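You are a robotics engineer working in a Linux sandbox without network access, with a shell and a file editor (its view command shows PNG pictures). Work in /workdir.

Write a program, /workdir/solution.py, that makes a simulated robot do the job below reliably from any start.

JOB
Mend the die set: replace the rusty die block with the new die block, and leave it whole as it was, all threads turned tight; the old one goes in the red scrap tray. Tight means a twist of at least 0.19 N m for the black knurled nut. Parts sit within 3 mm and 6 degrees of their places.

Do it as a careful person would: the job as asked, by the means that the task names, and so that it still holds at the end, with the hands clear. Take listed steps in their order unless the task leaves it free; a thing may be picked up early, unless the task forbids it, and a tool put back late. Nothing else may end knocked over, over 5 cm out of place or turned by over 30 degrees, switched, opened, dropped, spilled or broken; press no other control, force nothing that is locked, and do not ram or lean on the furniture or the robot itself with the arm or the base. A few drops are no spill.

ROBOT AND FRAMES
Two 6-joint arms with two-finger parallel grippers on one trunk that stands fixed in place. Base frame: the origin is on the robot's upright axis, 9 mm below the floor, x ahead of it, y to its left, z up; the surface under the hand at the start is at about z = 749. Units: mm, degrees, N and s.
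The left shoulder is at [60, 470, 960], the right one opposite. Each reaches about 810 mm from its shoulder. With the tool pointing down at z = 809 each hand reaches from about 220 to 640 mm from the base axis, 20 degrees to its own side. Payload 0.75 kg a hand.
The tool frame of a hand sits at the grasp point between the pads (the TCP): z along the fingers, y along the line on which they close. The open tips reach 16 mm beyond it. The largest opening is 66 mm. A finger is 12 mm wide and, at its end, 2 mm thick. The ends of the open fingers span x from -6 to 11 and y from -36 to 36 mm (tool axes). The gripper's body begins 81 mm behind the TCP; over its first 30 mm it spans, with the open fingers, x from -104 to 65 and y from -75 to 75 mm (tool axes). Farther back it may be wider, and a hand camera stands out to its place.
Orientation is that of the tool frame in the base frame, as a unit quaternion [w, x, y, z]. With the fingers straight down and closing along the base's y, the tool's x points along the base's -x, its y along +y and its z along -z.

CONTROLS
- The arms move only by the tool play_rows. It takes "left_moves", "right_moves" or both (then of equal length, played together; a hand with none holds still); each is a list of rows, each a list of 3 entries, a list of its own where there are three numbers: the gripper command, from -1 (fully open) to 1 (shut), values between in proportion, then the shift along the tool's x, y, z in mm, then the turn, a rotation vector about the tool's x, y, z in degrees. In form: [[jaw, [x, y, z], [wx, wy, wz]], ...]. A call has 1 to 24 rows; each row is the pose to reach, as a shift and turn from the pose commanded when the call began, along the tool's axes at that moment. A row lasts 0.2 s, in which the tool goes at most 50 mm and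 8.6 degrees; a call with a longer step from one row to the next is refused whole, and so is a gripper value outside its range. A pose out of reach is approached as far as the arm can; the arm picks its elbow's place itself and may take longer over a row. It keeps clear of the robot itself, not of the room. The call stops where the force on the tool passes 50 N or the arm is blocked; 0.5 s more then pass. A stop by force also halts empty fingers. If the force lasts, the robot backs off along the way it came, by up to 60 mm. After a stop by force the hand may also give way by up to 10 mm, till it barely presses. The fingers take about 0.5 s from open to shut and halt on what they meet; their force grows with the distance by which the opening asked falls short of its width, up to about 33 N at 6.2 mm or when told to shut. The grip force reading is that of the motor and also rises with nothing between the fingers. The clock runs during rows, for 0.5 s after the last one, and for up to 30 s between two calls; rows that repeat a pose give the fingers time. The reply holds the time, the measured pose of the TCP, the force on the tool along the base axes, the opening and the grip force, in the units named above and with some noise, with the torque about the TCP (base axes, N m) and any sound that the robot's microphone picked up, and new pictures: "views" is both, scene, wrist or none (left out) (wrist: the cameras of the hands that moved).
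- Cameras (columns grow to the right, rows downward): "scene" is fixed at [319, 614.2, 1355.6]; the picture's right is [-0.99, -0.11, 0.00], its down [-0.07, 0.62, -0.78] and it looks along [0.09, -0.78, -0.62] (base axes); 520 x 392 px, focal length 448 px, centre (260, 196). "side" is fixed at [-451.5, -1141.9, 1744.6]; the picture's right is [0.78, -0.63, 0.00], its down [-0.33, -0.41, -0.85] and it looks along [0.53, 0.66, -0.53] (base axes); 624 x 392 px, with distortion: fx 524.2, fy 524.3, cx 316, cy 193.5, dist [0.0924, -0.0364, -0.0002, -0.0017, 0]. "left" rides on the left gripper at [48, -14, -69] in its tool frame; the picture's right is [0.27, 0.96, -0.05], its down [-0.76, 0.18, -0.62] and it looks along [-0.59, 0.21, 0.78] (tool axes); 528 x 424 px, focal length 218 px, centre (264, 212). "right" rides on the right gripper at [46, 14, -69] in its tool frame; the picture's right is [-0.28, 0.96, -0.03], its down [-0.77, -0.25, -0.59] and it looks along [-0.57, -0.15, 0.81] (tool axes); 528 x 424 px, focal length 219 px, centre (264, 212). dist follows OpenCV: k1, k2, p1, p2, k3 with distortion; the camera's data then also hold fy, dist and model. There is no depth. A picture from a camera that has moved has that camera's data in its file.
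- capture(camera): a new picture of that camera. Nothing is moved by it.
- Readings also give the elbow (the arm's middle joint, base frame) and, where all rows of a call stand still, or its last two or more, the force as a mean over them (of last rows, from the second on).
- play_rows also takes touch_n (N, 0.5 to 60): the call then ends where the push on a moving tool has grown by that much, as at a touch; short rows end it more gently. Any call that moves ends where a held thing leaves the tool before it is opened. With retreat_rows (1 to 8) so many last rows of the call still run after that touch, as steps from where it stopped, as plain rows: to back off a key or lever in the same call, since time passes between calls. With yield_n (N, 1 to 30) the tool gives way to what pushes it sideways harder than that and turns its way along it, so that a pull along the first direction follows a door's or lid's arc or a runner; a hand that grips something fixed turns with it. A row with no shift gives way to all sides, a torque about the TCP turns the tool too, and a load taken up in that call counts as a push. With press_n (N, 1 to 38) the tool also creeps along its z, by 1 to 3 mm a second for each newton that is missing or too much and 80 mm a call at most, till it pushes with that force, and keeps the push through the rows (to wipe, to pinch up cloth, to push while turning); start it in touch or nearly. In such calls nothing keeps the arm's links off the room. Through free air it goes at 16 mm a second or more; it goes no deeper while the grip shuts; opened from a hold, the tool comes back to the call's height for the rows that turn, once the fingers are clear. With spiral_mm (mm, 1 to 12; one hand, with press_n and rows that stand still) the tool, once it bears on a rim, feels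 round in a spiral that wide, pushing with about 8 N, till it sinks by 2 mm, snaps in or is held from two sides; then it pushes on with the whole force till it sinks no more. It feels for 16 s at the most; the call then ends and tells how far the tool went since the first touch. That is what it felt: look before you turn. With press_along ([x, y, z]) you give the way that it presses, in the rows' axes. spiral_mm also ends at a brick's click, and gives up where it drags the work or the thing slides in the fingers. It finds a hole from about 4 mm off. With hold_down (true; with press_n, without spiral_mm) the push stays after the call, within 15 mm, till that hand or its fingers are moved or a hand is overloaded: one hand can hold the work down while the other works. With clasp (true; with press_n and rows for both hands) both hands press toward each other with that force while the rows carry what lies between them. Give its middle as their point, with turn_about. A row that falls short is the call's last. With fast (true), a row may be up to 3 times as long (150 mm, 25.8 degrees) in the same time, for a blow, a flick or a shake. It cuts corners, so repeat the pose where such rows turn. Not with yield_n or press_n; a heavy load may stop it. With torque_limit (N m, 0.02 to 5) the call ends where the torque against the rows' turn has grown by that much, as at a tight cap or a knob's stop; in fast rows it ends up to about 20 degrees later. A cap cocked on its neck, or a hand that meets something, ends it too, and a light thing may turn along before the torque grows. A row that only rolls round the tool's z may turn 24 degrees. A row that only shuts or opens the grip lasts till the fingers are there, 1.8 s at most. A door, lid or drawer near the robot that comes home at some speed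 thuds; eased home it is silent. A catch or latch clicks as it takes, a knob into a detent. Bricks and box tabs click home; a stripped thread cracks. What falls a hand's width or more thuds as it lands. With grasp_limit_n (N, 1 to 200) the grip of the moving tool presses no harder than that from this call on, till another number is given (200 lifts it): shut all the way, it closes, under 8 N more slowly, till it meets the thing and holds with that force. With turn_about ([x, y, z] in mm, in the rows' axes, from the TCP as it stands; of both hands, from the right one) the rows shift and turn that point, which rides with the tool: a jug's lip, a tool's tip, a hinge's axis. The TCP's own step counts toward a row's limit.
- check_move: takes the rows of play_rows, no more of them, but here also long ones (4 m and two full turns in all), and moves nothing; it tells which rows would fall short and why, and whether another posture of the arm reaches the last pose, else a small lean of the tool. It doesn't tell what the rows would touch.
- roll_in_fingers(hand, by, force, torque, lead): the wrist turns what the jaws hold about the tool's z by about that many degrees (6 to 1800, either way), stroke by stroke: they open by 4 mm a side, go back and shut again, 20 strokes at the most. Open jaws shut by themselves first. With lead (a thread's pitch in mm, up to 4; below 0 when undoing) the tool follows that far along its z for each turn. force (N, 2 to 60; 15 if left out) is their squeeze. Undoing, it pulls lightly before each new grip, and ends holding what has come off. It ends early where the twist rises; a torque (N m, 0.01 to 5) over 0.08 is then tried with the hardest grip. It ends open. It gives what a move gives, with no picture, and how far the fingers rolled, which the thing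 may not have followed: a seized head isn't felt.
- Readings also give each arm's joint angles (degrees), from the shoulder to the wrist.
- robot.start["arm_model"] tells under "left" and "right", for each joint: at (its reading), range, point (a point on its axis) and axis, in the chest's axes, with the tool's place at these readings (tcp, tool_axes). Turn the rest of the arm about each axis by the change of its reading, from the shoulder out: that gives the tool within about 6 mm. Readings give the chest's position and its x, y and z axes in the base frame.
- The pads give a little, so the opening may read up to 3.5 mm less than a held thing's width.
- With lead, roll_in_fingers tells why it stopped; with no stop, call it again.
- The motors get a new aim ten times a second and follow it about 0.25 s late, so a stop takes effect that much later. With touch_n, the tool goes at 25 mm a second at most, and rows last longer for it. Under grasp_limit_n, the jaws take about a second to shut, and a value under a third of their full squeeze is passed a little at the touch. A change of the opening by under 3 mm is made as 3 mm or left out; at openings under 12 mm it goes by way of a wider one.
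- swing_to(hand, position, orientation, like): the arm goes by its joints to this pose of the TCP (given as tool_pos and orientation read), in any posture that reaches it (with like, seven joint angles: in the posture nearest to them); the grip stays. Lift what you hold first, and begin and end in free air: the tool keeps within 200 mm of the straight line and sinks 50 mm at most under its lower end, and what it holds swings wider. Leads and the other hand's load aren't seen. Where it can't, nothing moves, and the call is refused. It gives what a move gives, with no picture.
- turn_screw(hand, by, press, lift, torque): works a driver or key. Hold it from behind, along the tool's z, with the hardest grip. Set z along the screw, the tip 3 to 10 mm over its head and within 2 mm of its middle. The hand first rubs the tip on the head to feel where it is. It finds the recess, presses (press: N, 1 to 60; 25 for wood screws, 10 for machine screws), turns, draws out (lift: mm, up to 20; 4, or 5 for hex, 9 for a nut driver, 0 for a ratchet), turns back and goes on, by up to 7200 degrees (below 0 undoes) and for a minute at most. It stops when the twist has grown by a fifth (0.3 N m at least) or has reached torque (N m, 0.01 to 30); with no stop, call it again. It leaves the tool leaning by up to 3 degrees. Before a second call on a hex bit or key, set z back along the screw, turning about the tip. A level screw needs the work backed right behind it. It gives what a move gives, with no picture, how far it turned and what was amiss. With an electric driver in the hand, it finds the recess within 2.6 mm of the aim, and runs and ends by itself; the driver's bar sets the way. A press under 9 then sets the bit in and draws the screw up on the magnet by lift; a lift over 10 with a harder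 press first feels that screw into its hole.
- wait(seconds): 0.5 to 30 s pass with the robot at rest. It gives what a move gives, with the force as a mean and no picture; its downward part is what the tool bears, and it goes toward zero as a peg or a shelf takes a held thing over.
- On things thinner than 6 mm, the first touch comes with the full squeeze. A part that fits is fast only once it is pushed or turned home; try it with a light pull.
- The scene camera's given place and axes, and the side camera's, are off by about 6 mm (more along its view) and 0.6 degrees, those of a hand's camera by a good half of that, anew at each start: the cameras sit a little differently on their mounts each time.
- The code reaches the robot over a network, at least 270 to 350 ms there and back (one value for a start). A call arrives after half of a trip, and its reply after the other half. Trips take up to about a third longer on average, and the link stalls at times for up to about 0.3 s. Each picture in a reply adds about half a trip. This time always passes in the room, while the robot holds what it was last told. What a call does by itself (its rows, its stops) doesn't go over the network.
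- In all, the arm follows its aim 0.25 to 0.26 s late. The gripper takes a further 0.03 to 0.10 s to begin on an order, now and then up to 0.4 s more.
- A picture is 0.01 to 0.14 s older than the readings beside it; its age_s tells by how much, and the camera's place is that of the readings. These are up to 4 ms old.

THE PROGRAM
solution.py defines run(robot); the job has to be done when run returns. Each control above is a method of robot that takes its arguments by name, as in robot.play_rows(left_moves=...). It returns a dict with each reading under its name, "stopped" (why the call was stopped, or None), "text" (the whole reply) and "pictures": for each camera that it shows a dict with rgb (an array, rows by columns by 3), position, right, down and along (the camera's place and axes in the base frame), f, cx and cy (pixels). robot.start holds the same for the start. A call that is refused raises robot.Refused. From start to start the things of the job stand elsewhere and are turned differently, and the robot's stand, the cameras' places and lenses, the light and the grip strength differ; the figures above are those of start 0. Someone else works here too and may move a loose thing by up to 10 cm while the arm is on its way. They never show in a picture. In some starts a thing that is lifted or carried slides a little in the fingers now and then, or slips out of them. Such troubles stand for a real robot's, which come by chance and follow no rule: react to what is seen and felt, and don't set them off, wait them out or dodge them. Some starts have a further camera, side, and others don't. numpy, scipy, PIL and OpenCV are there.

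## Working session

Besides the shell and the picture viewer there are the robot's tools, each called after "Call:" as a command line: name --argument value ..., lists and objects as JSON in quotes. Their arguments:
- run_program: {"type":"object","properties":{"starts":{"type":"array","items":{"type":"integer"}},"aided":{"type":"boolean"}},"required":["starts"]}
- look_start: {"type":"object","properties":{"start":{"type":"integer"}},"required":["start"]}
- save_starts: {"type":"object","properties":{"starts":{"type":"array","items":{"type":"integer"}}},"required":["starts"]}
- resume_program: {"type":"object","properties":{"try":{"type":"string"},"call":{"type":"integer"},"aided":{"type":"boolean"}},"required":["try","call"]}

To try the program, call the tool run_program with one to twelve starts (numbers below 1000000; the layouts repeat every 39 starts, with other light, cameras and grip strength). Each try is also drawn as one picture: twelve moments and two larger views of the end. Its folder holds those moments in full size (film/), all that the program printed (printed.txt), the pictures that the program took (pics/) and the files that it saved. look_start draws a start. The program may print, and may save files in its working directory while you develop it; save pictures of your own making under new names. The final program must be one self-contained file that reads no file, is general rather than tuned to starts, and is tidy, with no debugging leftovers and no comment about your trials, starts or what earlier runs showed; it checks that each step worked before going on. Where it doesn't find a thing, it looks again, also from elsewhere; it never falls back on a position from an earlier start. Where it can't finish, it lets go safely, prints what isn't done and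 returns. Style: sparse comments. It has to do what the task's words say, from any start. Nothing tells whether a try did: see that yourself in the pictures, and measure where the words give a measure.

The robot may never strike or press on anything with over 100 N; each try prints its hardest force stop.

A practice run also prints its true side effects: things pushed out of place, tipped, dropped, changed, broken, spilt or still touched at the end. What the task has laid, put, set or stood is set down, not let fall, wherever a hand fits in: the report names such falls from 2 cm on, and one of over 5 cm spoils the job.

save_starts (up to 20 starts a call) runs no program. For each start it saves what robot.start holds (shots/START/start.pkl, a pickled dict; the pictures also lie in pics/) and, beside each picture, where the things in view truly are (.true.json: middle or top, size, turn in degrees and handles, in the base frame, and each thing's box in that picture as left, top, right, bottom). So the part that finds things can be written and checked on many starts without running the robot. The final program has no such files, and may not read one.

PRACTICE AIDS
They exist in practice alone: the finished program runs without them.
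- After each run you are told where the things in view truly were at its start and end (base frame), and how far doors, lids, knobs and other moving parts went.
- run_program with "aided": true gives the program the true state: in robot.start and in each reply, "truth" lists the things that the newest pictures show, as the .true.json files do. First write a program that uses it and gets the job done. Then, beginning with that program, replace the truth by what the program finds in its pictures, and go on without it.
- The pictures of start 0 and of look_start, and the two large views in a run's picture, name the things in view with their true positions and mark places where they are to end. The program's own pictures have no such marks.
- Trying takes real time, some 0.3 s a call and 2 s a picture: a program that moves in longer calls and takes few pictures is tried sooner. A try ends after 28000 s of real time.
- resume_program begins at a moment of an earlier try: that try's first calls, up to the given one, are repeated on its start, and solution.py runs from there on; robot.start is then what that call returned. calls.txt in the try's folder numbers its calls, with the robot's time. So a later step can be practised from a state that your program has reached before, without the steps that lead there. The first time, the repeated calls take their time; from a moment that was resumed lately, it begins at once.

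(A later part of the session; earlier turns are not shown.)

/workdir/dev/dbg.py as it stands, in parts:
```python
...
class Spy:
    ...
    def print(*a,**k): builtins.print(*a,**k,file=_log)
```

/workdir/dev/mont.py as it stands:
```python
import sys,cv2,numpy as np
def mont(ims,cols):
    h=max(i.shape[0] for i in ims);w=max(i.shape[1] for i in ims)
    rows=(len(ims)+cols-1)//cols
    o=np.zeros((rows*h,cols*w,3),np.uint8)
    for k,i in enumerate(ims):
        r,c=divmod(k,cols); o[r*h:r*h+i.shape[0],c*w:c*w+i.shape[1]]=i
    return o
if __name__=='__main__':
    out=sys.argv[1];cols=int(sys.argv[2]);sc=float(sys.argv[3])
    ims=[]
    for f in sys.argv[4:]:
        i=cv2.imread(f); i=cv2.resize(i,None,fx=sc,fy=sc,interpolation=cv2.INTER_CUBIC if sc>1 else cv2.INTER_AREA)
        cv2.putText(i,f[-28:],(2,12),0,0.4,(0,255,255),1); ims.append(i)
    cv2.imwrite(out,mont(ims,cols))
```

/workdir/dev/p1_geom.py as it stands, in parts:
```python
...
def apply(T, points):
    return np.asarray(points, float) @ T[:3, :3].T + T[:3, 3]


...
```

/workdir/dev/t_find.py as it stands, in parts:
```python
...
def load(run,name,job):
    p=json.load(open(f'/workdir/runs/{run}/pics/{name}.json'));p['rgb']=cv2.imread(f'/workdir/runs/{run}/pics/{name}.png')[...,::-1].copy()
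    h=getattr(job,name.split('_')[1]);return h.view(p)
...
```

```bash
cd /workdir && cat dev/p5*.py dev/build.py dev/dbg.py dev/stub.py dev/ed.py dev/summ.py dev/t_find.py
```

```text
# ---------------------------------------------------------------- room on the table

REACH = 565.0

# The room that each thing needs, with the fingers round it: discs as x, y and radius.
SOLE_ROOM = [(x, y, 0) for x in np.linspace(-142, 142, 15) for y in (-36, -12, 12, 36)]
BAR_ROOM = [(x, 0, 14) for x in np.linspace(-111, 111, 13)] + [(0, 0, 30)]
NUT_ROOM = [(0, 0, 28)]


def as_place(pose):
    return np.r_[pose[:2, 3], heading(pose[:, 0])]


def spots(places, offsets):
    """Where local offsets lie for each of many places (x, y, yaw), as complex numbers."""
    return places[:, :1] + 1j * places[:, 1:2] + np.exp(1j * np.radians(places[:, 2:])) * np.asarray(offsets)


def stretch(hand, places, offsets):
    return abs(spots(places, offsets) - complex(*hand.shoulder[:2]))


class Table:
    """A map of the bare table, and the choice of places on it."""

    CORNER, SHAPE, CELL = np.array([60.0, -780.0]), (230, 400), 3.0

    def __init__(self, world, views, sole, left, right):
        self.world, self.left, self.right = world, left, right
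        self.random = np.random.default_rng(0)
        self.home = as_place(world.pose(sole))
        ring = self.cover(self.home, SOLE_ROOM, 70) & ~self.cover(self.home, SOLE_ROOM, 20)
        layers = []
        for view in views:
            image, valid = world.from_above(view, self.CORNER, self.SHAPE, self.CELL, 0)
            image = np.log(cv2.GaussianBlur(image, (0, 0), 0.8) + 15)
            smooth = norm(np.hypot(*np.gradient(image, axis=(0, 1))), axis=2) < 0.06
            layers.append((image[..., ::2] - image[..., 1:2], valid & smooth))
        tint = np.median(np.vstack([tints[valid & ring] for tints, valid in layers]), 0)
        bare = np.zeros(self.SHAPE, np.uint8)
        corners = self.cells(spots(self.home[None], world.scale * np.array([142 + 36j, 142 - 36j, -142 - 36j, -142 + 36j])))
        cv2.fillConvexPoly(bare, np.int32(np.vstack(corners[::-1]).T), 1)
        for tints, valid in layers:
            alike = np.uint8(valid & (norm(tints - tint, axis=2) < 0.16))
            count, labels = cv2.connectedComponents(cv2.morphologyEx(alike, cv2.MORPH_OPEN, np.ones((3, 3))), None, 4)
            for patch in (labels == label for label in range(1, count)):
                if (ring & patch).sum() > 20 and norm(np.median(tints[patch], 0) - tint) < 0.07:
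                    bare |= patch
        closed = cv2.morphologyEx(bare, cv2.MORPH_CLOSE, cv2.getStructuringElement(cv2.MORPH_ELLIPSE, (9, 9)))
        self.bare = (bare | closed & self.cover(self.home, SOLE_ROOM, 22)) > 0
        self.empty = self.distances()

    def cells(self, points):
        return tuple(np.clip((values - corner) / self.CELL, 0, size - 1).round().astype(int)
                     for values, corner, size in zip((points.real, points.imag), self.CORNER, self.SHAPE))

    def discs(self, places, room):
        room = self.world.scale * np.array(room)
        return self.cells(spots(places, room[:, 0] + 1j * room[:, 1])), room[:, 2]

    def cover(self, place, room, margin=0.0):
        (rows, columns), radii = self.discs(place[None], room)
        mask = np.zeros(self.SHAPE, np.uint8)
        for row, column, radius in zip(rows[0], columns[0], radii):
            cv2.circle(mask, (int(column), int(row)), round((radius + margin) / self.CELL), 1, -1)
        return mask > 0

    def distances(self, taken=()):
        """How far each cell is from all but bare table, with the listed places and their room taken."""
        bare = np.uint8(self.bare)
        for place, room in taken:
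            bare[self.cover(place, room)] = 0
        return self.CELL * (cv2.distanceTransform(bare, cv2.DIST_L2, 5) - cv2.distanceTransform(1 - bare, cv2.DIST_L2, 5))

    def clearance(self, places, room, distances):
        cells, radii = self.discs(places, room)
        return (distances[cells] - radii).min(1)

    def take_off(self, places, distances):
        """Where the left hand best slides a block from each place before it lifts it, and the cost of that."""
        along = np.exp(1j * np.radians(places[:, 2]))
        inward = complex(*self.left.shoulder[:2]) - spots(places, [0])[:, 0]
        along, inward = along * np.sign((inward / along).real), inward / abs(inward)
        best, least = places.copy(), np.full(len(places), np.inf)
        wanted = np.minimum(self.clearance(places, BAR_ROOM, distances), 8)
        for way in (along, inward, (along + inward) / 2, 1j + 0 * along):
            lack = 0
            for distance in range(0, 180, 20):
                moved = places + distance * np.c_[way.real, way.imag, 0 * wanted]
                lack = np.maximum(lack, wanted - self.clearance(moved, BAR_ROOM, distances))
                reach = leverage(stretch(self.left, moved, [-85, 85]).min(1), stretch(self.left, moved, [0])[:, 0])
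                cost = 0.07 * np.maximum(reach - LIFTING_REACH + 15, 0) ** 2 + 8 * lack + 0.05 * distance
                best[cost < least] = moved[cost < least]
                least = np.minimum(least, cost)
        return best, least

    def parking(self, room, taken, both_hands):
        """The best place beside the things listed as taken, the die set first, and its merit."""
        places = self.random.uniform([200, -720, -180], [600, 120, 180], (8000, 3))
        distances = self.distances(taken)
        for spread in (12, 4, 0):
            lack = np.maximum(18 - self.clearance(places, room, distances), 0)
            merit = -lack * (6 + both_hands * np.minimum(lack, 20))
            merit -= 0.2 * norm(places[:, :2] - taken[0][0][:2], axis=1)
            reach = stretch(self.right, places, [0])[:, 0]
            merit -= 10 * np.maximum(reach - REACH - 10, 0) + 10 * np.maximum(280 - reach, 0)
            # The gripper's body must also clear what stands at the back of the table.
            merit += 4 * np.minimum(self.clearance(places + [50, 0, 0], NUT_ROOM, self.empty), 0) * (places[:, 0] > 440)
            if both_hands:
                merit -= 10 * np.maximum(stretch(self.left, places, [-85, 85]).min(1) - REACH, 0)
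                merit -= 10 * np.maximum(stretch(self.right, places, PINS).max(1) - REACH - 45, 0)
                places, merit = places[np.argsort(-merit)[:300]], -np.sort(-merit)[:300]
                merit -= self.take_off(places, distances)[1]
            best = places[np.argsort(-merit)[:60]]
            places = np.vstack([best, self.random.normal(np.repeat(best, 30, 0), spread)])
        return best[0], merit.max()

    def arrange(self, sole_place):
        """Places for the old block, the retainer and the two nuts, and their joint merit."""
        taken, total = [(sole_place, SOLE_ROOM)], 0
        for room in (BAR_ROOM, BAR_ROOM, NUT_ROOM, NUT_ROOM):
            place, merit = self.parking(room, taken, len(taken) == 1)
            taken.append((place, room))
            total += merit
        return [place for place, _ in taken[1:]], total

    def work_place(self, askew):
        """Where to slide the die set so that the right hand reaches all of it and its parts find room."""
        moves = self.random.normal(0, [70, 70, 35], (9000, 3))
        moves[0] = 0
        places = self.home + moves
        merit = -0.3 * norm(moves * [1, 1, 2], axis=1) - 40 * moves.any(1)
        merit -= 10 * np.maximum(stretch(self.right, places, STUDS).max(1) - REACH + 8, 0)
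        merit -= 10 * np.maximum(stretch(self.right, places, PINS).max(1) - REACH - 40, 0)
        merit -= 0.15 * np.maximum(stretch(self.right, places, [0])[:, 0] - LIFTING_REACH + 10, 0) ** 2
        wrists = [-170, 0, 170]
        merit -= 10 * np.maximum(np.min([np.maximum(stretch(hand, places, wrists), stretch(hand, places[:1], wrists))
                                         for hand in (self.left, self.right)], (0, 2)) - REACH, 0)
        at_home = min(self.clearance(places[:1], SOLE_ROOM, self.empty)[0], 15)
        for t in (0.25, 0.5, 0.75, 1.0):
            lack = self.clearance(self.home + t * moves, SOLE_ROOM, self.empty) - at_home * (1 - t) - 15 * t
            merit += 6 * np.minimum(lack, 0) * moves.any(1)
        if askew:
            outward = np.angle(spots(places, [0])[:, 0] - complex(*self.right.shoulder[:2]), deg=True)
            merit -= 20 * np.maximum(25 - abs(wrap(places[:, 2] - outward, 180)), 0)
        order = np.argsort(-merit)
        shortlist = np.r_[order[:20], order[20:600:20]]
        merit[shortlist] += [self.arrange(place)[1] for place in places[shortlist]]
        return places[shortlist[merit[shortlist].argmax()]]


"""Concatenate p1..p6 into the final one-file program, without the development hooks."""
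import glob,re,sys,ast
src='\n\n\n'.join(open(f).read().strip('\n') for f in sorted(glob.glob('/workdir/dev/p[0-9]*.py')))+'\n'
out='\n'.join(l for l in src.split('\n') if not re.match(r'\s*(DEBUG|SHOW|CHECK)\(',l) and not l.endswith('# DEV'))
tree=ast.parse(out)
assert not re.search(r'DEBUG|SHOW|CHECK|TRUTH|S\.calls',out)
names=re.findall(r'\w+',out)
defs=[n.name for n in ast.walk(tree) if isinstance(n,(ast.FunctionDef,ast.ClassDef))]+[t.id for n in tree.body if isinstance(n,ast.Assign) for t in ast.walk(n.targets[0]) if isinstance(t,ast.Name)]
print('lines',out.count('\n'),'unused',[d for d in defs if names.count(d)==1 and not d.startswith('__')],'long',[i+1 for i,l in enumerate(out.split('\n')) if len(l)>120])
open(sys.argv[1] if len(sys.argv)>1 else '/workdir/solution.py','w').write(out)
import os,pickle,builtins,traceback
def DEBUG(*a): print(*a)
for _f in sorted(os.listdir('/workdir/dev')):
    if _f[0]=='p' and _f[1].isdigit() and _f.endswith('.py'): exec(compile(open('/workdir/dev/'+_f).read(),'/workdir/dev/'+_f,'exec'))
np.set_printoptions(precision=2,suppress=True,linewidth=200)
class Fake: pass
def draw(view,found,text='',im=None):
    if im is None: im=cv2.resize(view.rgb[...,::-1],None,fx=2,fy=2,interpolation=cv2.INTER_CUBIC)
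    for m in found.values():
        for at,good in m.marks:
            for u,g in zip(at,good): cv2.circle(im,(int(2*u[0]+1),int(2*u[1]+1)),1,(0,255,255) if g else (0,0,255),-1)
    cv2.putText(im,text,(4,40),0,.7,(255,0,255),2)
    return im
def tr(r,name): return [(*[int(c) for c in t['centre']],int(t['yaw']),t['tilt']) for t in r.get('truth') or [] if t['name']==name and 'centre' in t]
def TRUTH(hand,name): return tr(S.reply,{'nut':'black knurled nut','die set':'die set sole','retainer':'blue retainer','scrap tray':'red scrap tray'}.get(name,name))
S=Fake();S.view=None;S.n=0;S.calls=0;S.time=0;S.job=None;S.done=set();INJECT=[]
def SHOW(view,part,found):
    if view is not S.view: S.view,S.im=view,None;S.n=S.calls
    S.im=draw(view,found,im=S.im);cv2.imwrite(f'f{S.n:03d}.jpg',S.im)
    w=S.job.world;pickle.dump((view.rgb,view.f,{(p.name,i):w.to_camera(view,p) for i,p in enumerate(w.parts)}),open(f'v{S.n:03d}.pkl','wb'))
    print(f'   f{S.n:03d}',' '.join(f'{p.name.split()[0]}:{m.good}/{m.seen}'+(f'(x{m.cross_good}/{m.cross_seen})' if not p.round else '') for p,m in found.items() if m.seen),w.belief[part] if part.parent is not None else '')
def CHECK(job,name):
    rb=job.left.robot;views=job.views;job.views=[];job.left.robot=job.right.robot=None
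    pickle.dump((job,S.calls),open(f'ck_{name}.pkl','wb'));job.views=views;job.left.robot=job.right.robot=rb
    print(f'== {name} done: call {S.calls} t {S.time:.0f} k {job.world.scale:.3f}')
class Spy:
    def __init__(s,r): s.r=r;s.start=r.start;s.Refused=r.Refused;s.t=open('trace.txt','w',buffering=1)
    def __getattr__(s,n):
        def f(**k):
            o=S.reply=getattr(s.r,n)(**k);S.calls+=1;S.time=o.get('time',S.time)
            for l in o['text'].split('\n'):
                if any(x in l for x in('sound','heard','thud','click','crack','left the','slip')): print('  TEXT',S.calls,l[:200])
            for name in('left','right'):
                if name+'_moves' in k and S.job:
                    h=getattr(S.job,name);rows=k[name+'_moves'];c=h.command@frame(rows[-1][1],rot(rows[-1][2]))
                    w,x,y,z=o[name+'_orientation'];m=frame(o[name+'_tool_pos'],Rotation.from_quat([x,y,z,w]).as_matrix());q=h.inverse(m)
                    who='<'.join(fr.name for fr in traceback.extract_stack()[::-1][2:6])
                    builtins.print(S.calls,name[0],f'n{len(rows)} j{rows[-1][0]:.1f}','p',m[:3,3].round(1),'q',q.round(1),'q-c',wrap(q-h.inverse(c)),'sag',h.sag,'g',o[name+'_finger_gap'],o[name+'_finger_force'],'F',o[name+'_ft_force'],'M',o[name+'_moment'],who,file=s.t)
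                    if o['stopped'] or 'short' in o['text']: builtins.print('   !!',o['stopped'],'|',[l for l in o['text'].split('\n') if 'short' in l],file=s.t)
            if n=='play_rows' and S.job and S.job.hand and S.job.hand.load is not None and [fr.name for fr in traceback.extract_stack()][-5:-3]==['lift','move']:
                h=S.job.hand;key=(S.step,h.load.name.split()[0])
                if key in INJECT and (S.step,id(h.load)) not in S.done:
                    S.done.add((S.step,id(h.load)));print('TEXT injected slip',key);z=[[0,0,0],[0,0,0]];j=1-2*(o[h.name+'_finger_gap']+7)/66
                    o=s.r.play_rows(**{h.name+'_moves':[[j,*z]]*5+[[1,*z]]*6});S.calls+=1
            return o
        return f
def dev_run(robot,resume=None,until=None):
    robot=Spy(robot);steps=["survey","take_apart","fit_new_block","move_pins","fit_retainer","screw_nuts_on","scrap_old_block","put_set_back"]
    if resume:
        job,S.calls=pickle.load(open(f'/workdir/runs/{resume[0]}/ck_{resume[1]}.pkl','rb'));job.left.robot=job.right.robot=robot;steps=steps[steps.index(resume[1])+1:]
        for a,b in[(job.sole,make_sole()),(job.retainer,make_retainer()),(job.tray,make_tray()),(job.new,make_block('n',GREYS,STEEL,True)),(job.old,make_block('o',BROWNS,RUST,False))]+[(p,make_pin()) for p in job.pins]+[(p,make_nut()) for p in job.nuts]: a.outlines,a.solids=b.outlines,b.solids
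        if 'fit_retainer' not in steps: job.retainer.outlines[1:]=stud_tips()
    else: job=Repair(robot)
    S.job=job
    try:
        for st in steps:
            S.step=st;getattr(job,st)();CHECK(job,st)
            if st==until:break
    except Exception as e:
        print(traceback.format_exc());builtins.print('FAILED',st,S.calls,repr(e))
        if not until: job.give_up()
if 'runs' in os.getcwd():
    _log=open('log.txt','w',buffering=1)
    def print(*a,**k): builtins.print(*a,**k,file=_log)
import sys; sys.path.insert(0,'/workdir/dev')
def run(robot):
    import dbg; dbg.dev_run(robot)
def sub(f,a,b):
    f='/workdir/dev/'+[x for x in __import__('os').listdir('/workdir/dev') if x.startswith(f) and x.endswith('.py')][0]
    s=open(f).read();assert s.count(a)==1,(f,a,s.count(a));open(f,'w').write(s.replace(a,b))
def between(f,a,b,new):
    f='/workdir/dev/'+[x for x in __import__('os').listdir('/workdir/dev') if x.startswith(f) and x.endswith('.py')][0]
    s=open(f).read();assert s.count(a)==1,(f,a,s.count(a));i=s.index(a);j=s.index(b,i+1) if b else len(s);open(f,'w').write(s[:i]+new+s[j:])
import sys,re,glob
for d in sorted(glob.glob(f'/workdir/runs/{sys.argv[1]}_*'),key=lambda d:int(d.split('start')[1])):
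    t=open(d+'/log.txt').read();L=t.split('\n')
    calls=[int(x) for x in re.findall(r'== \w+ done: call (\d+)',t)]
    print(d.split('_')[1],[b-a for a,b in zip([0]+calls,calls)],'lines',t.count('  line '),'on',t.count('  on '),'snug',re.findall(r'snug (\d+)',t))
    step='survey';n=0;ev=[]
    for l in L:
        m=re.match(r'   f(\d+)',l)
        if m: n=m[1]
        if l.startswith('=='): step=l.split()[1]
        if re.match(r'\s*(STOP|SHORT|WEAK|LOW|RETAKE|LOST|DROPPED|TEXT|MOVED|SLID|BLOCKED)',l): ev.append(f'{n}:'+' '.join(l.split()[:(12 if 'TEXT' in l else 2 if 'LOST' in l or 'WEAK' in l else 1)]))
        if l.startswith('FOUND'):
            v=[float(x) for x in l.split('[')[1].strip('] ').split()]
            if abs(v[2])<5000 and (abs(v[0])>8 or abs(v[1])>8): ev.append(f'{n}:'+l.split('[')[0]+str([round(x) for x in v]))
        if l.startswith('SITS'):
            g,s,c=l.split('[')[0].split()[-3:]
            if int(g)<0.75*int(s) or c!='True': ev.append(f'{n}:'+l.split('[')[0])
        if l.startswith('TRAY') and 'False' in l: ev.append(l)
    if ev: print('     ','; '.join(ev)[:int(sys.argv[2]) if len(sys.argv)>2 else 700])
# t_find.py run checkpoint part pic...   replays World.find on saved pictures
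import sys;sys.path.insert(0,'/workdir/dev')
from dbg import *
import json,time
def load(run,name,job):
    p=json.load(open(f'/workdir/runs/{run}/pics/{name}.json'));p['rgb']=cv2.imread(f'/workdir/runs/{run}/pics/{name}.png')[...,::-1].copy()
    h=getattr(job,name.split('_')[1]);return h.view(p)
if __name__=='__main__':
    run,ck,pn=sys.argv[1:4];ims=[]
    for name in sys.argv[4:]:
        job,_=pickle.load(open(f'/workdir/runs/{run}/ck_{ck}.pkl','rb'));w=job.world;part=getattr(job,pn)
        v=load(run,name,job);known=w.pose(part);print(name,as_place(known))
        for pose in w.candidates(v,part,known[:3,3],130,0):
            for flip in(0,180):
                b=w.belief.snapshot();w.put(part,None,pose@frame(R=rot_z(flip)),[20,20,.1,.1,.1,4]);c=w.has_colour(v,part)
                f=w.fit(v,w.riders(part),14)
                print('  ',as_place(pose),flip,c,as_place(w.pose(part)),' '.join(f'{p.name.split()[0]}:{m.good}/{m.seen}' for p,m in f.items() if m.seen),w.belief[v.hand.errors[0]])
                if len(ims)<2*(sys.argv[4:].index(name)+1): ims.append(draw(v,f)[:460])
                w.belief.restore(b)
    cv2.imwrite('/tmp/m.png',np.vstack([np.hstack(ims[i:i+2]) for i in range(0,len(ims),2)]))
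```

```bash
cd /workdir && sed -n 280,340p dev/p6*.py; ls runs | tail -30; ls runs/031_start115/pics | head -20; head -40 runs/031_start115/log.txt
```

```text
        hand.bear(part)

    def lift(self, part, height):
        """Raise the part along its own upright, drawing it nearer if the shoulder is too weak."""
        hand = self.hand
        self.carry(part)
        up, top = self.world.pose(part)[:3, 2], hand.pose()[2, 3] + height
        for _ in range(5):
            start = hand.pose()
            hand.move(shifted(start, 22 * up), 40)
            if hand.pose()[2, 3] < start[2, 3] + 8:
                hand.move(shifted(start, 32 * up), 40)
            if hand.pose()[2, 3] > start[2, 3] + 8:
                if hand.pose()[2, 3] < top - 4:
                    self.go(shifted(start, (top - start[2, 3]) * up), 40)
                return
            DEBUG("WEAK", hand.overreach(start))
            hand.move(shifted(start, -20 * rot_z(self.outward(start[:3, 3]))[:, 0]), 30, learn=False)
        raise Failure(f"the {part.name} could not be lifted")

    def placing(self, pose):
        """The tool's pose at which the held part has this pose."""
        return pose @ inv(self.world.pose(self.hand.load)) @ self.hand.pose()

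    def let_go(self, opening, rise=45):
        hand = self.hand
        if hand.load is not None and hand.load.parent is hand:
            self.world.hand_over(hand.load, None, ON_TABLE)
        hand.bear(None)
        hand.relax()
        hand.grip(opening)
        hand.move(shifted(hand.pose(), rise * UP), 80)

    def resting(self, place, floor):
        """The tool's pose at which the held part lies at the place, whichever way round is handier."""
        hand = self.hand
        spot = np.r_[place[:2], self.world.table + floor - 1]
        yaws = [place[2], place[2] + 180] if hand.holds_bar else [self.outward(spot)]
        return max((self.placing(frame(spot, rot_z(yaw))) for yaw in yaws),
                   key=lambda T: min(hand.margin(T), 6) - abs(hand.solve(T)[5] - hand.joints[5]) / 200)

    def set_down(self, place, opening=44, floor=0.0):
        hand, world, part = self.hand, self.world, self.hand.load
        goal = self.resting(place, floor)
        self.travel(shifted(goal, 25 * UP), 130)
        hand.move(goal, 40)
        if hand.pose()[2, 3] > goal[2, 3] + 3:
            hand.move(goal, 30)
        DEBUG("set", part.name, difference(hand.pose(), goal), hand.gap)
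        rest = level(world.pose(part))
        rest[2, 3] = floor
        world.put(part, None, rest, ON_TABLE)
        self.let_go(opening)

    def hover(self, pose):
        """Bring the held part to a pose over the die set, and look at both."""
        for _ in range(3):
            self.travel(self.placing(pose()), 130)
            if self.track(self.sole):
                return
        raise Failure("the die set could not be made out")
028_start107
028_start109
028_start111
028_start112
028_start78
028_start80
028_start85
028_start90
028_start91
028_start98
029_start106
029_start85
029_start90
029_start98
030_start64
030_start80
030_start85
030_start98
031_start113
031_start114
031_start115
031_start118
031_start121
031_start123
031_start133
031_start136
031_start137
031_start142
031_start143
031_start145
000_left.json
000_left.png
000_right.json
000_right.png
000_scene.json
000_scene.png
000_side.json
000_side.png
003_right.json
003_right.png
006_right.json
006_right.png
009_right.json
009_right.png
012_right.json
012_right.png
014_right.json
014_right.png
017_right.json
017_right.png
cand die set [532. -72.] -64 ['133/160 x43/46', '106/120 x20/20'] 85
cand die set [509. -61.] -65 ['133/181 x27/27', '119/123 x20/20'] 55
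cand die set [509. -61.] 115 ['106/127 x15/15', '118/123 x20/20'] 60
cand die set [519. -64.] 118 ['113/127 x15/15', '118/123 x20/20'] 67
FOUND die set [  492.91   -59.04 -9994.3     -0.01    -0.     115.96] []
   f007 die:75/100(x5/9) retainer:77/80(x10/10) nut:13/20 nut:52/67 
   f009 die:81/112(x6/16) retainer:76/76(x10/10) nut:50/67 
cand new die block [ 464. -378.] -176 ['141/186 x47/92'] 36
cand new die block [ 463. -377.] -176 ['216/238 x98/120'] 61
cand new die block [ 465. -380.] -176 ['220/238 x102/120'] 65
FOUND new die block [  463.66  -378.74 -9985.37     0.21     5.12  -176.06] []
slide [-69.55 -85.38   0.    -0.     0.   -17.26] {0: np.float64(110.12602023800142), -92: np.float64(134.17571400585643), 92: np.float64(88.18772616032236)}
   f018 die:142/174(x8/19) retainer:88/94(x20/20) nut:40/67 nut:27/67 
take retainer [-0.03  0.18 -0.59  0.46 -0.36  0.16] 22.8
slid [-0.4   0.   -0.37 -0.    0.   -1.01] [ 0.03 -0.12  0.93  0.47 -0.09 -0.45] [-14.4  -1.4  -3.6] 23.0
   f028 die:138/171(x8/20) retainer:100/104(x20/20) nut:36/67 nut:59/67 
slide [-1.89 -1.4  -0.01  0.1   0.06  1.55] {0: np.float64(2.35054719952476), -92: np.float64(1.181487733216323), 92: np.float64(4.693257495224201)}
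   f030 die:121/152(x13/23) retainer:100/102(x10/12) nut:50/67 nut:51/67 
parking [array([324.09, -81.55, -83.6 ]), array([ 509.12, -122.04,   94.47]), array([ 351.2 , -260.03,   38.22]), array([ 577.55, -221.33,  -63.71])] -211.78096201654392
== survey done: call 30 t 68 k 1.070
   f033 die:87/108(x2/8) retainer:58/59(x4/4) nut:60/67 
take nut [ 0.16  0.37 -0.2  -0.49 -0.25 -0.21] 26.8
  rise 0.2 -9.3 26.8
  rise 0.3 -12.7 26.8
   f048 die:66/88(x1/7) retainer:52/55(x4/4) nut:60/67 
  rise 0.3 -12.3 26.8
   f056 die:68/89(x1/7) retainer:52/55(x4/4) nut:62/67 
  rise 0.3 -11.0 26.8
   f065 die:67/89(x1/7) retainer:55/56(x4/4) nut:62/67 
  rise 0.3 -12.8 26.8
   f077 die:68/90(x1/7) retainer:54/55(x4/4) nut:63/67 
  rise 7.6 -5.9 26.6
set nut [ 0.73 -0.39  0.48  0.02 -0.11  0.07] 26.6
   f096 die:96/116(x4/11) retainer:83/100(x17/19) nut:57/67 
take nut [-0.1  -0.64 -1.02 -0.34  0.7   0.17] 26.8
  rise 0.2 -8.0 26.8
  rise 0.2 -9.3 26.8
   f107 die:84/97(x3/10) retainer:86/90(x14/17) nut:56/67 
  rise 0.2 -11.7 26.8
   f121 die:84/99(x4/10) retainer:82/87(x12/15) nut:56/67 
```

View /workdir/start0/pics/000_scene.png

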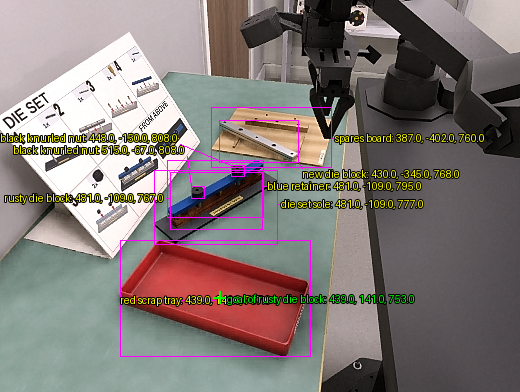

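```bash
cd /workdir && cat > dev/exp.py <<'E'
import sys;sys.path.insert(0,'/workdir/dev')
from dbg import *
import glob,json
for d in sorted(glob.glob('/workdir/runs/02[5-8]_*')+glob.glob('/workdir/runs/031_*')):
    out=[]
    for f in sorted(glob.glob(d+'/v*.pkl'))[:3]:
        rgb,fo,Ts=pickle.load(open(f,'rb'))
        T=[t for (n,i),t in Ts.items() if n=='die set'][0]
        im=cv2.GaussianBlur(np.float32(rgb),(0,0),.7)
        r=[]
        for s in(-1,1):
            P=apply(T,[[x,s*y,10.3] for x in range(-36,37,2) for y in(21,29)])
            px=(P[:,:2]/P[:,2:]*fo+[263.5,211.5]).round().astype(int)
            ok=((px>2)&(px<[525,421])).all(1);c=im[px[ok,1],px[ok,0]]
            r.append(int((np.minimum(c[:,0],c[:,1])-c[:,2]).mean()) if len(c) else None)
        out.append(r)
    print(d.split('/')[-1],out)
E
python dev/exp.py; python dev/mont.py /tmp/m.png 2 1 runs/031_start115/pics/00[369]_right.png runs/031_start115/pics/012_right.png
```

```text
025_start23 [[None, None], [None, None], [None, 6]]
026_start23 [[None, None], [None, None], [None, 6]]
027_start147 [[117, -103], [106, -63], [90, -3]]
027_start45 [[107, -56], [106, 2], [104, 1]]
027_start49 [[69, -85], [72, -55], [84, 0]]
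027_start54 [[96, -27], [109, 1], [110, -4]]
027_start55 [[71, -32], [74, -7], [72, -12]]
027_start56 [[87, -38], [92, 0], [89, 3]]
027_start57 [[83, -10], [92, -7], [84, -18]]
027_start58 [[97, -9], [98, -8], [102, -11]]
027_start60 [[74, 3], [80, 2], [86, -11]]
027_start61 [[89, -26], [98, 0], [104, -25]]
027_start63 [[97, -42], [70, -6], [64, -24]]
027_start64 [[83, -6], [83, -4], [85, -5]]
028_start104 [[101, 1], [94, 3], [91, 1]]
028_start106 [[84, -65], [71, -6], [87, -64]]
028_start107 [[73, -2], [81, 0], [76, -1]]
028_start109 [[90, -57], [87, -1], [93, -44]]
028_start111 [[86, -73], [77, -58], [82, 0]]
028_start112 [[86, -2], [78, 0], [79, -6]]
028_start78 [[93, -19], [91, -3], [84, -10]]
028_start80 [[99, -23], [94, -2], [91, -37]]
028_start85 [[101, -12], [96, 1], [101, -11]]
028_start90 [[93, -96], [95, -6], [92, -58]]
028_start91 [[78, -11], [84, -8], [87, -46]]
028_start98 [[114, -9], [118, -2], [109, -36]]
031_start113 [[101, -11], [89, 1], [94, -9]]
031_start114 [[76, -22], [86, 3], [87, -29]]
031_start115 [[-76, 85], [-62, 86], [-7, 73]]
031_start118 [[63, -52], [64, -10], [65, -21]]
031_start121 [[86, -48], [93, -1], [92, 2]]
031_start123 [[89, -60], [97, -2], [85, -45]]
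031_start133 [[81, -15], [78, 1], [79, -30]]
031_start136 [[88, 1], [82, 2], [95, 1]]
031_start137 [[89, -6], [87, 0], [84, -22]]
031_start142 [[98, 1], [105, 2], [105, 1]]
031_start143 [[63, 0], [71, 0], [69, 0]]
031_start145 [[70, -57], [76, -4], [73, -38]]
```

View /tmp/m.png

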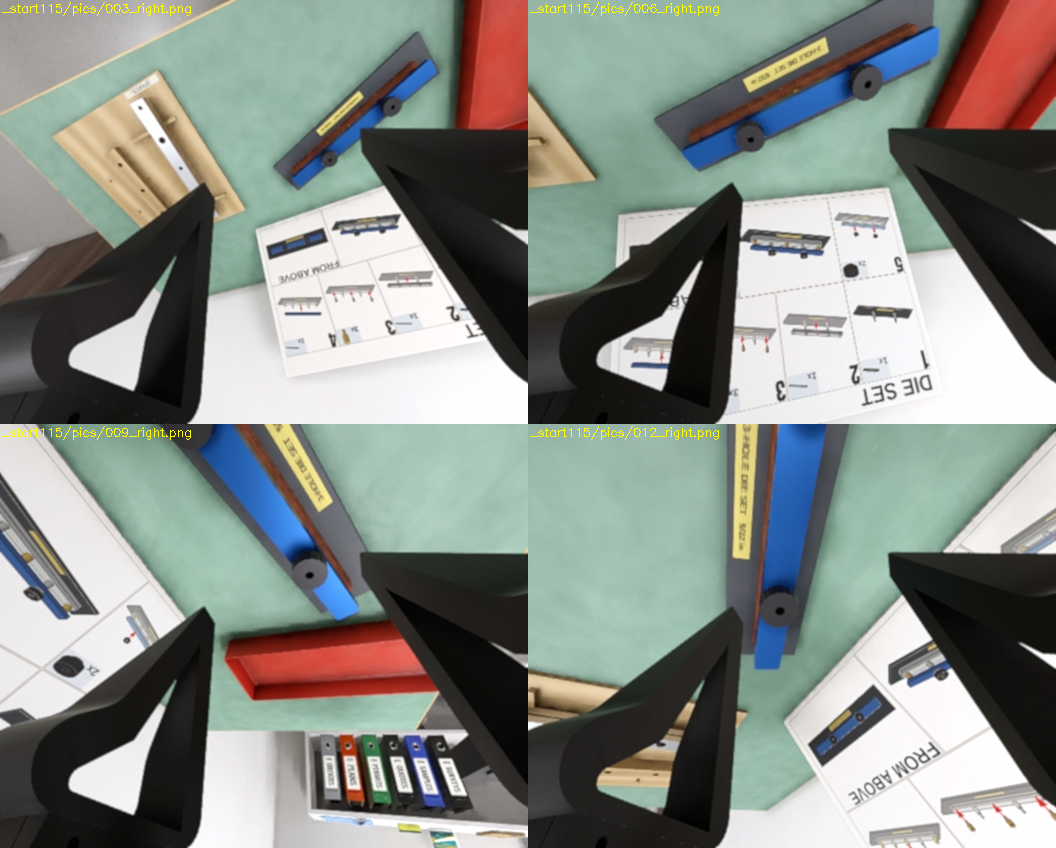

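```bash
cd /workdir && grep -n "FOUND nut\|LOST\|SHORT\|parking" runs/031_start113/log.txt; ls runs/031_start113/pics | tail -12; ls runs/031_start113/ runs/031_start113/film | grep -v '^[fv][0-9]'; grep -h "FOUND nut" runs/02[0-8]_*/log.txt runs/031*/log.txt; grep -B3 -A8 RETAKE runs/031_start115/log.txt
```

```text
17:parking [array([346.58, -42.54,  87.05]), array([ 494.12, -119.22,   75.36]), array([ 538.51, -181.84,   25.75]), array([ 374.89, -532.52, -102.53])] -210.0888032818014
131:LOST nut
134:FOUND nut [ -1.23  76.22   0.15   0.    -0.01 -31.04] []
135:SHORT 369 [ -5.76  -5.41 -35.51  -1.73   2.46  -0.06]
136:SHORT 370 [ -6.68  -5.53 -37.1   -2.03   2.97  -0.07]
137:SHORT 371 [ -6.88  -5.53 -38.22  -2.21   2.78   0.06]
386_right.json
386_right.png
388_right.json
388_right.png
402_right.json
402_right.png
406_right.json
406_right.png
409_right.json
409_right.png
412_right.json
412_right.png
runs/031_start113/:
calls.txt
ck_fit_new_block.pkl
ck_fit_retainer.pkl
ck_move_pins.pkl
ck_nuts.pkl
ck_survey.pkl
ck_take_apart.pkl
film
film.png
log.txt
pics
printed.txt
solution.py
trace.txt

runs/031_start113/film:
00_0s.png
01_33s.png
02_58s.png
03_99s.png
04_124s.png
05_154s.png
06_193s.png
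07_246s.png
08_305s.png
09_422s.png
10_527s.png
11_632s.png
FOUND nut [-64.46  64.48   0.03   0.01  -0.   -29.2 ] []
FOUND nut [ 44.67   9.47  -0.23   0.01  -0.   -41.63] []
FOUND nut [ -1.23  76.22   0.15   0.    -0.01 -31.04] []
FOUND nut [ 16.57 -72.42  -0.61   0.    -0.   -45.16] []
   f467 die:95/95(x10/10) new:57/57(x2/2) retainer:94/96(x30/31) 
SITS nut None 63 67 True [ 0.09 -0.16  0.41  0.04  0.02  0.  ]
   f470 nut:65/67 
RETAKE [-1.49 -1.01 -3.91 -0.24  0.02 -0.32]
   f489 nut:66/67 
take nut [-0.22  0.06 -0.43  0.14  0.   -0.15] 26.8
   f500 nut:45/46 [-0.11 -0.1   0.28 -0.04 -0.32 -0.  ]
   f500 die:74/74(x7/7) new:44/45(x0/1) retainer:57/58(x0/0) nut:16/20 
  line [-0.93 -0.18 -3.24 -0.38  0.47  0.11] [ 0.17  0.01 -0.18]
  on [ 0.09 -0.61 -0.95 -0.03 -0.07 -0.12] [-8.  -8.6  4.1]
  rolled -2.2455509237731803 [ 0.03 -0.13  0.07] []
  rise 0.3 -13.4 26.4
```

```bash
cd /workdir && ls runs/031_start113/pics | grep png | sed -n '48,80p' | tr '\n' ' '; sed -n 125,160p runs/031_start113/log.txt | cut -c1-150; grep -E '^(46[7-9]|47[0-9]|48[0-9]) ' runs/031_start115/trace.txt | cut -c1-140,230-330; python dev/mont.py /tmp/m.png 2 1 $(ls runs/031_start113/pics/36*_right.png) runs/031_start113/film/11_632s.png
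```

```text
373_right.png 386_right.png 388_right.png 402_right.png 406_right.png 409_right.png 412_right.png   seat [-0.21 -0.62  0.45  0.27 -0.47 -0.09] [3.4 3.2 3.7]
   f356 die:151/151(x20/20) 
SITS retainer None 112 123 True [ 0.01 -0.14  0.01  0.04  0.03 -0.03]
== fit_retainer done: call 356 t 599 k 0.971
   f360 nut:4/67 
   f360 nut:5/67 
LOST nut
cand nut [ 535. -106.] 0 ['67/67 x67/67'] 32
cand nut [ 536. -105.] 0 ['67/67 x67/67'] 26
FOUND nut [ -1.23  76.22   0.15   0.    -0.01 -31.04] []
SHORT 369 [ -5.76  -5.41 -35.51  -1.73   2.46  -0.06]
SHORT 370 [ -6.68  -5.53 -37.1   -2.03   2.97  -0.07]
SHORT 371 [ -6.88  -5.53 -38.22  -2.21   2.78   0.06]
Traceback (most recent call last):
  File "/workdir/dev/dbg.py", line 57, in dev_run
    S.step=st;getattr(job,st)();CHECK(job,st)
              ~~~~~~~~~~~~~~~^^
  File "/workdir/dev/p6_job.py", line 708, in screw_nuts_on
    self.persist(nut, lambda: self.screw_on(nut, x))
    ~~~~~~~~~~~~^^^^^^^^^^^^^^^^^^^^^^^^^^^^^^^^^^^^
  File "/workdir/dev/p6_job.py", line 175, in persist
    action()
    ~~~~~~^^
  File "/workdir/dev/p6_job.py", line 708, in <lambda>
    self.persist(nut, lambda: self.screw_on(nut, x))
                              ~~~~~~~~~~~~~^^^^^^^^
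  File "/workdir/dev/p6_job.py", line 701, in screw_on
    self.start_nut(nut, x)
    ~~~~~~~~~~~~~~^^^^^^^^
  File "/workdir/dev/p6_job.py", line 648, in start_nut
    self.take(nut, lambda: self.nut_grasp(nut, 0), 44)
    ~~~~~~~~~^^^^^^^^^^^^^^^^^^^^^^^^^^^^^^^^^^^^^^^^^
  File "/workdir/dev/p6_job.py", line 261, in take
    self.approach(part, grasp, opening, hover)
    ~~~~~~~~~~~~~^^^^^^^^^^^^^^^^^^^^^^^^^^^^^
  File "/workdir/dev/p6_job.py", line 231, in approach
468 r n6 j-0.3 p [ 591.1 -221.8  855.2] q [26.4 55.2 40.1 -4.  82.7  0.5] q-c [-0.02  0.14 -0.47  0.04  0.35 -0.11] sag [0.   0.45 0.   0.  l
469 r n3 j-0.3 p [ 587.5 -223.5  809.7] q [26.4 56.5 46.4 -4.1 75.2  1. ] q-c [-0.28 -1.34  0.78  0.13  0.15 -0.1 ] sag [0.   0.45 0.   0.  
471 r n6 j-0.3 p [ 595.  -218.   772.4] q [26.5 61.6 43.6 -4.1 72.1  0.9] q-c [-0.04  0.04 -1.67  0.1   1.45  0.26] sag [0.   0.45 0.   0.  ke
472 r n2 j-0.3 p [ 591.  -219.9  766.1] q [26.6 61.  46.  -4.2 70.5  0.6] q-c [ 0.24  1.82 -0.11 -0.09 -0.14 -0.01] sag [0.   0.45 0.   0.  
473 r n2 j-0.3 p [ 591.5 -219.2  768.9] q [26.6 60.7 46.1 -4.1 70.5  1.2] q-c [ 0.23  1.53  0.77  0.01 -0.52  0.13] sag [0.   0.45 0.   0.  
474 r n2 j-0.3 p [ 590.1 -220.5  766. ] q [26.6 60.6 46.9 -4.3 69.9  1.2] q-c [ 0.01  0.34  0.82  0.24 -0.73  0.4 ] sag [0.   0.45 0.   0.  
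475 r n2 j-0.3 p [ 590.  -220.6  766.1] q [26.6 60.6 47.  -4.3 69.9  1.2] q-c [-0.    0.4   0.08  0.29  0.45  0.37] sag [0.   0.45 0.   0.  
476 r n2 j-0.3 p [ 590.1 -220.5  766.2] q [26.6 60.1 47.9 -4.4 69.   0.9] q-c [ 0.04  0.    0.9   0.15 -0.38  0.04] sag [0.   0.45 0.   0.  
477 r n2 j-0.3 p [ 591.2 -220.6  766.6] q [26.7 60.1 47.9 -4.7 68.8  1.3] q-c [ 0.05  0.42  0.01 -0.08  0.2  -0.07] sag [0.   0.45 0.   0.  
478 r n2 j-0.3 p [ 591.7 -220.   771.7] q [26.6 60.4 46.3 -4.4 70.6  1. ] q-c [ 0.28 -1.22  0.96 -0.38 -0.41  0.35] sag [0.   0.45 0.   0.  
479 r n2 j-0.3 p [ 592.5 -219.7  771.9] q [26.6 60.6 45.7 -4.4 70.9  1. ] q-c [ 0.27 -1.01  0.45 -0.39 -0.15  0.33] sag [0.   0.45 0.   0.  e
480 r n2 j-0.3 p [ 593.1 -220.4  770.9] q [26.5 60.8 45.6 -4.4 70.9  0.9] q-c [ 0.19 -0.85 -0.13 -0.4   0.06  0.24] sag [0.   0.45 0.   0.  
481 r n2 j-0.3 p [ 593.7 -219.3  776.1] q [26.5 60.7 44.6 -4.3 72.   1.1] q-c [ 0.03  0.41 -0.96 -0.11  0.8  -0.  ] sag [0.   0.45 0.   0.  
482 r n2 j-0.3 p [ 591.9 -220.7  767.4] q [26.4 60.9 46.1 -4.  70.4  0.6] q-c [ 0.08 -0.76 -0.09  0.   -0.17 -0.08] sag [0.   0.45 0.   0.  
483 r n2 j-0.3 p [ 593.6 -219.1  771.8] q [26.5 60.8 45.3 -4.1 70.9  1.1] q-c [-0.1   0.4   0.04  0.17 -0.09  0.1 ] sag [0.   0.45 0.   0.  e
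484 r n2 j-0.3 p [ 591.3 -220.6  767.2] q [26.5 61.  45.8 -4.1 70.8  0.9] q-c [-0.04  0.65 -0.29  0.2  -0.02  0.19] sag [0.   0.45 0.   0.  
485 r n2 j-0.3 p [ 592.3 -221.   769. ] q [26.5 60.9 45.7 -4.5 70.9  0.9] q-c [ 0.05  1.78  0.36 -0.2  -0.11  0.05] sag [0.   0.45 0.   0.  
486 r n2 j-0.3 p [ 590.3 -221.5  765.8] q [26.5 60.9 46.3 -4.3 70.6  1. ] q-c [-0.02  0.46  0.61 -0.11 -0.45  0.07] sag [0.   0.45 0.   0.  
487 r n2 j-0.3 p [ 590.6 -221.4  765.7] q [26.5 60.8 46.6 -4.4 70.2  1.3] q-c [ 0.02  0.33  0.28 -0.24  0.14  0.54] sag [0.   0.45 0.   0.  
488 r n3 j-0.3 p [ 592.3 -219.6  808. ] q [26.5 57.9 44.  -3.9 75.6  0.9] q-c [ 0.15  2.13 -0.16  0.14  0.06  0.22] sag [0.   0.45 0.   0.  
```

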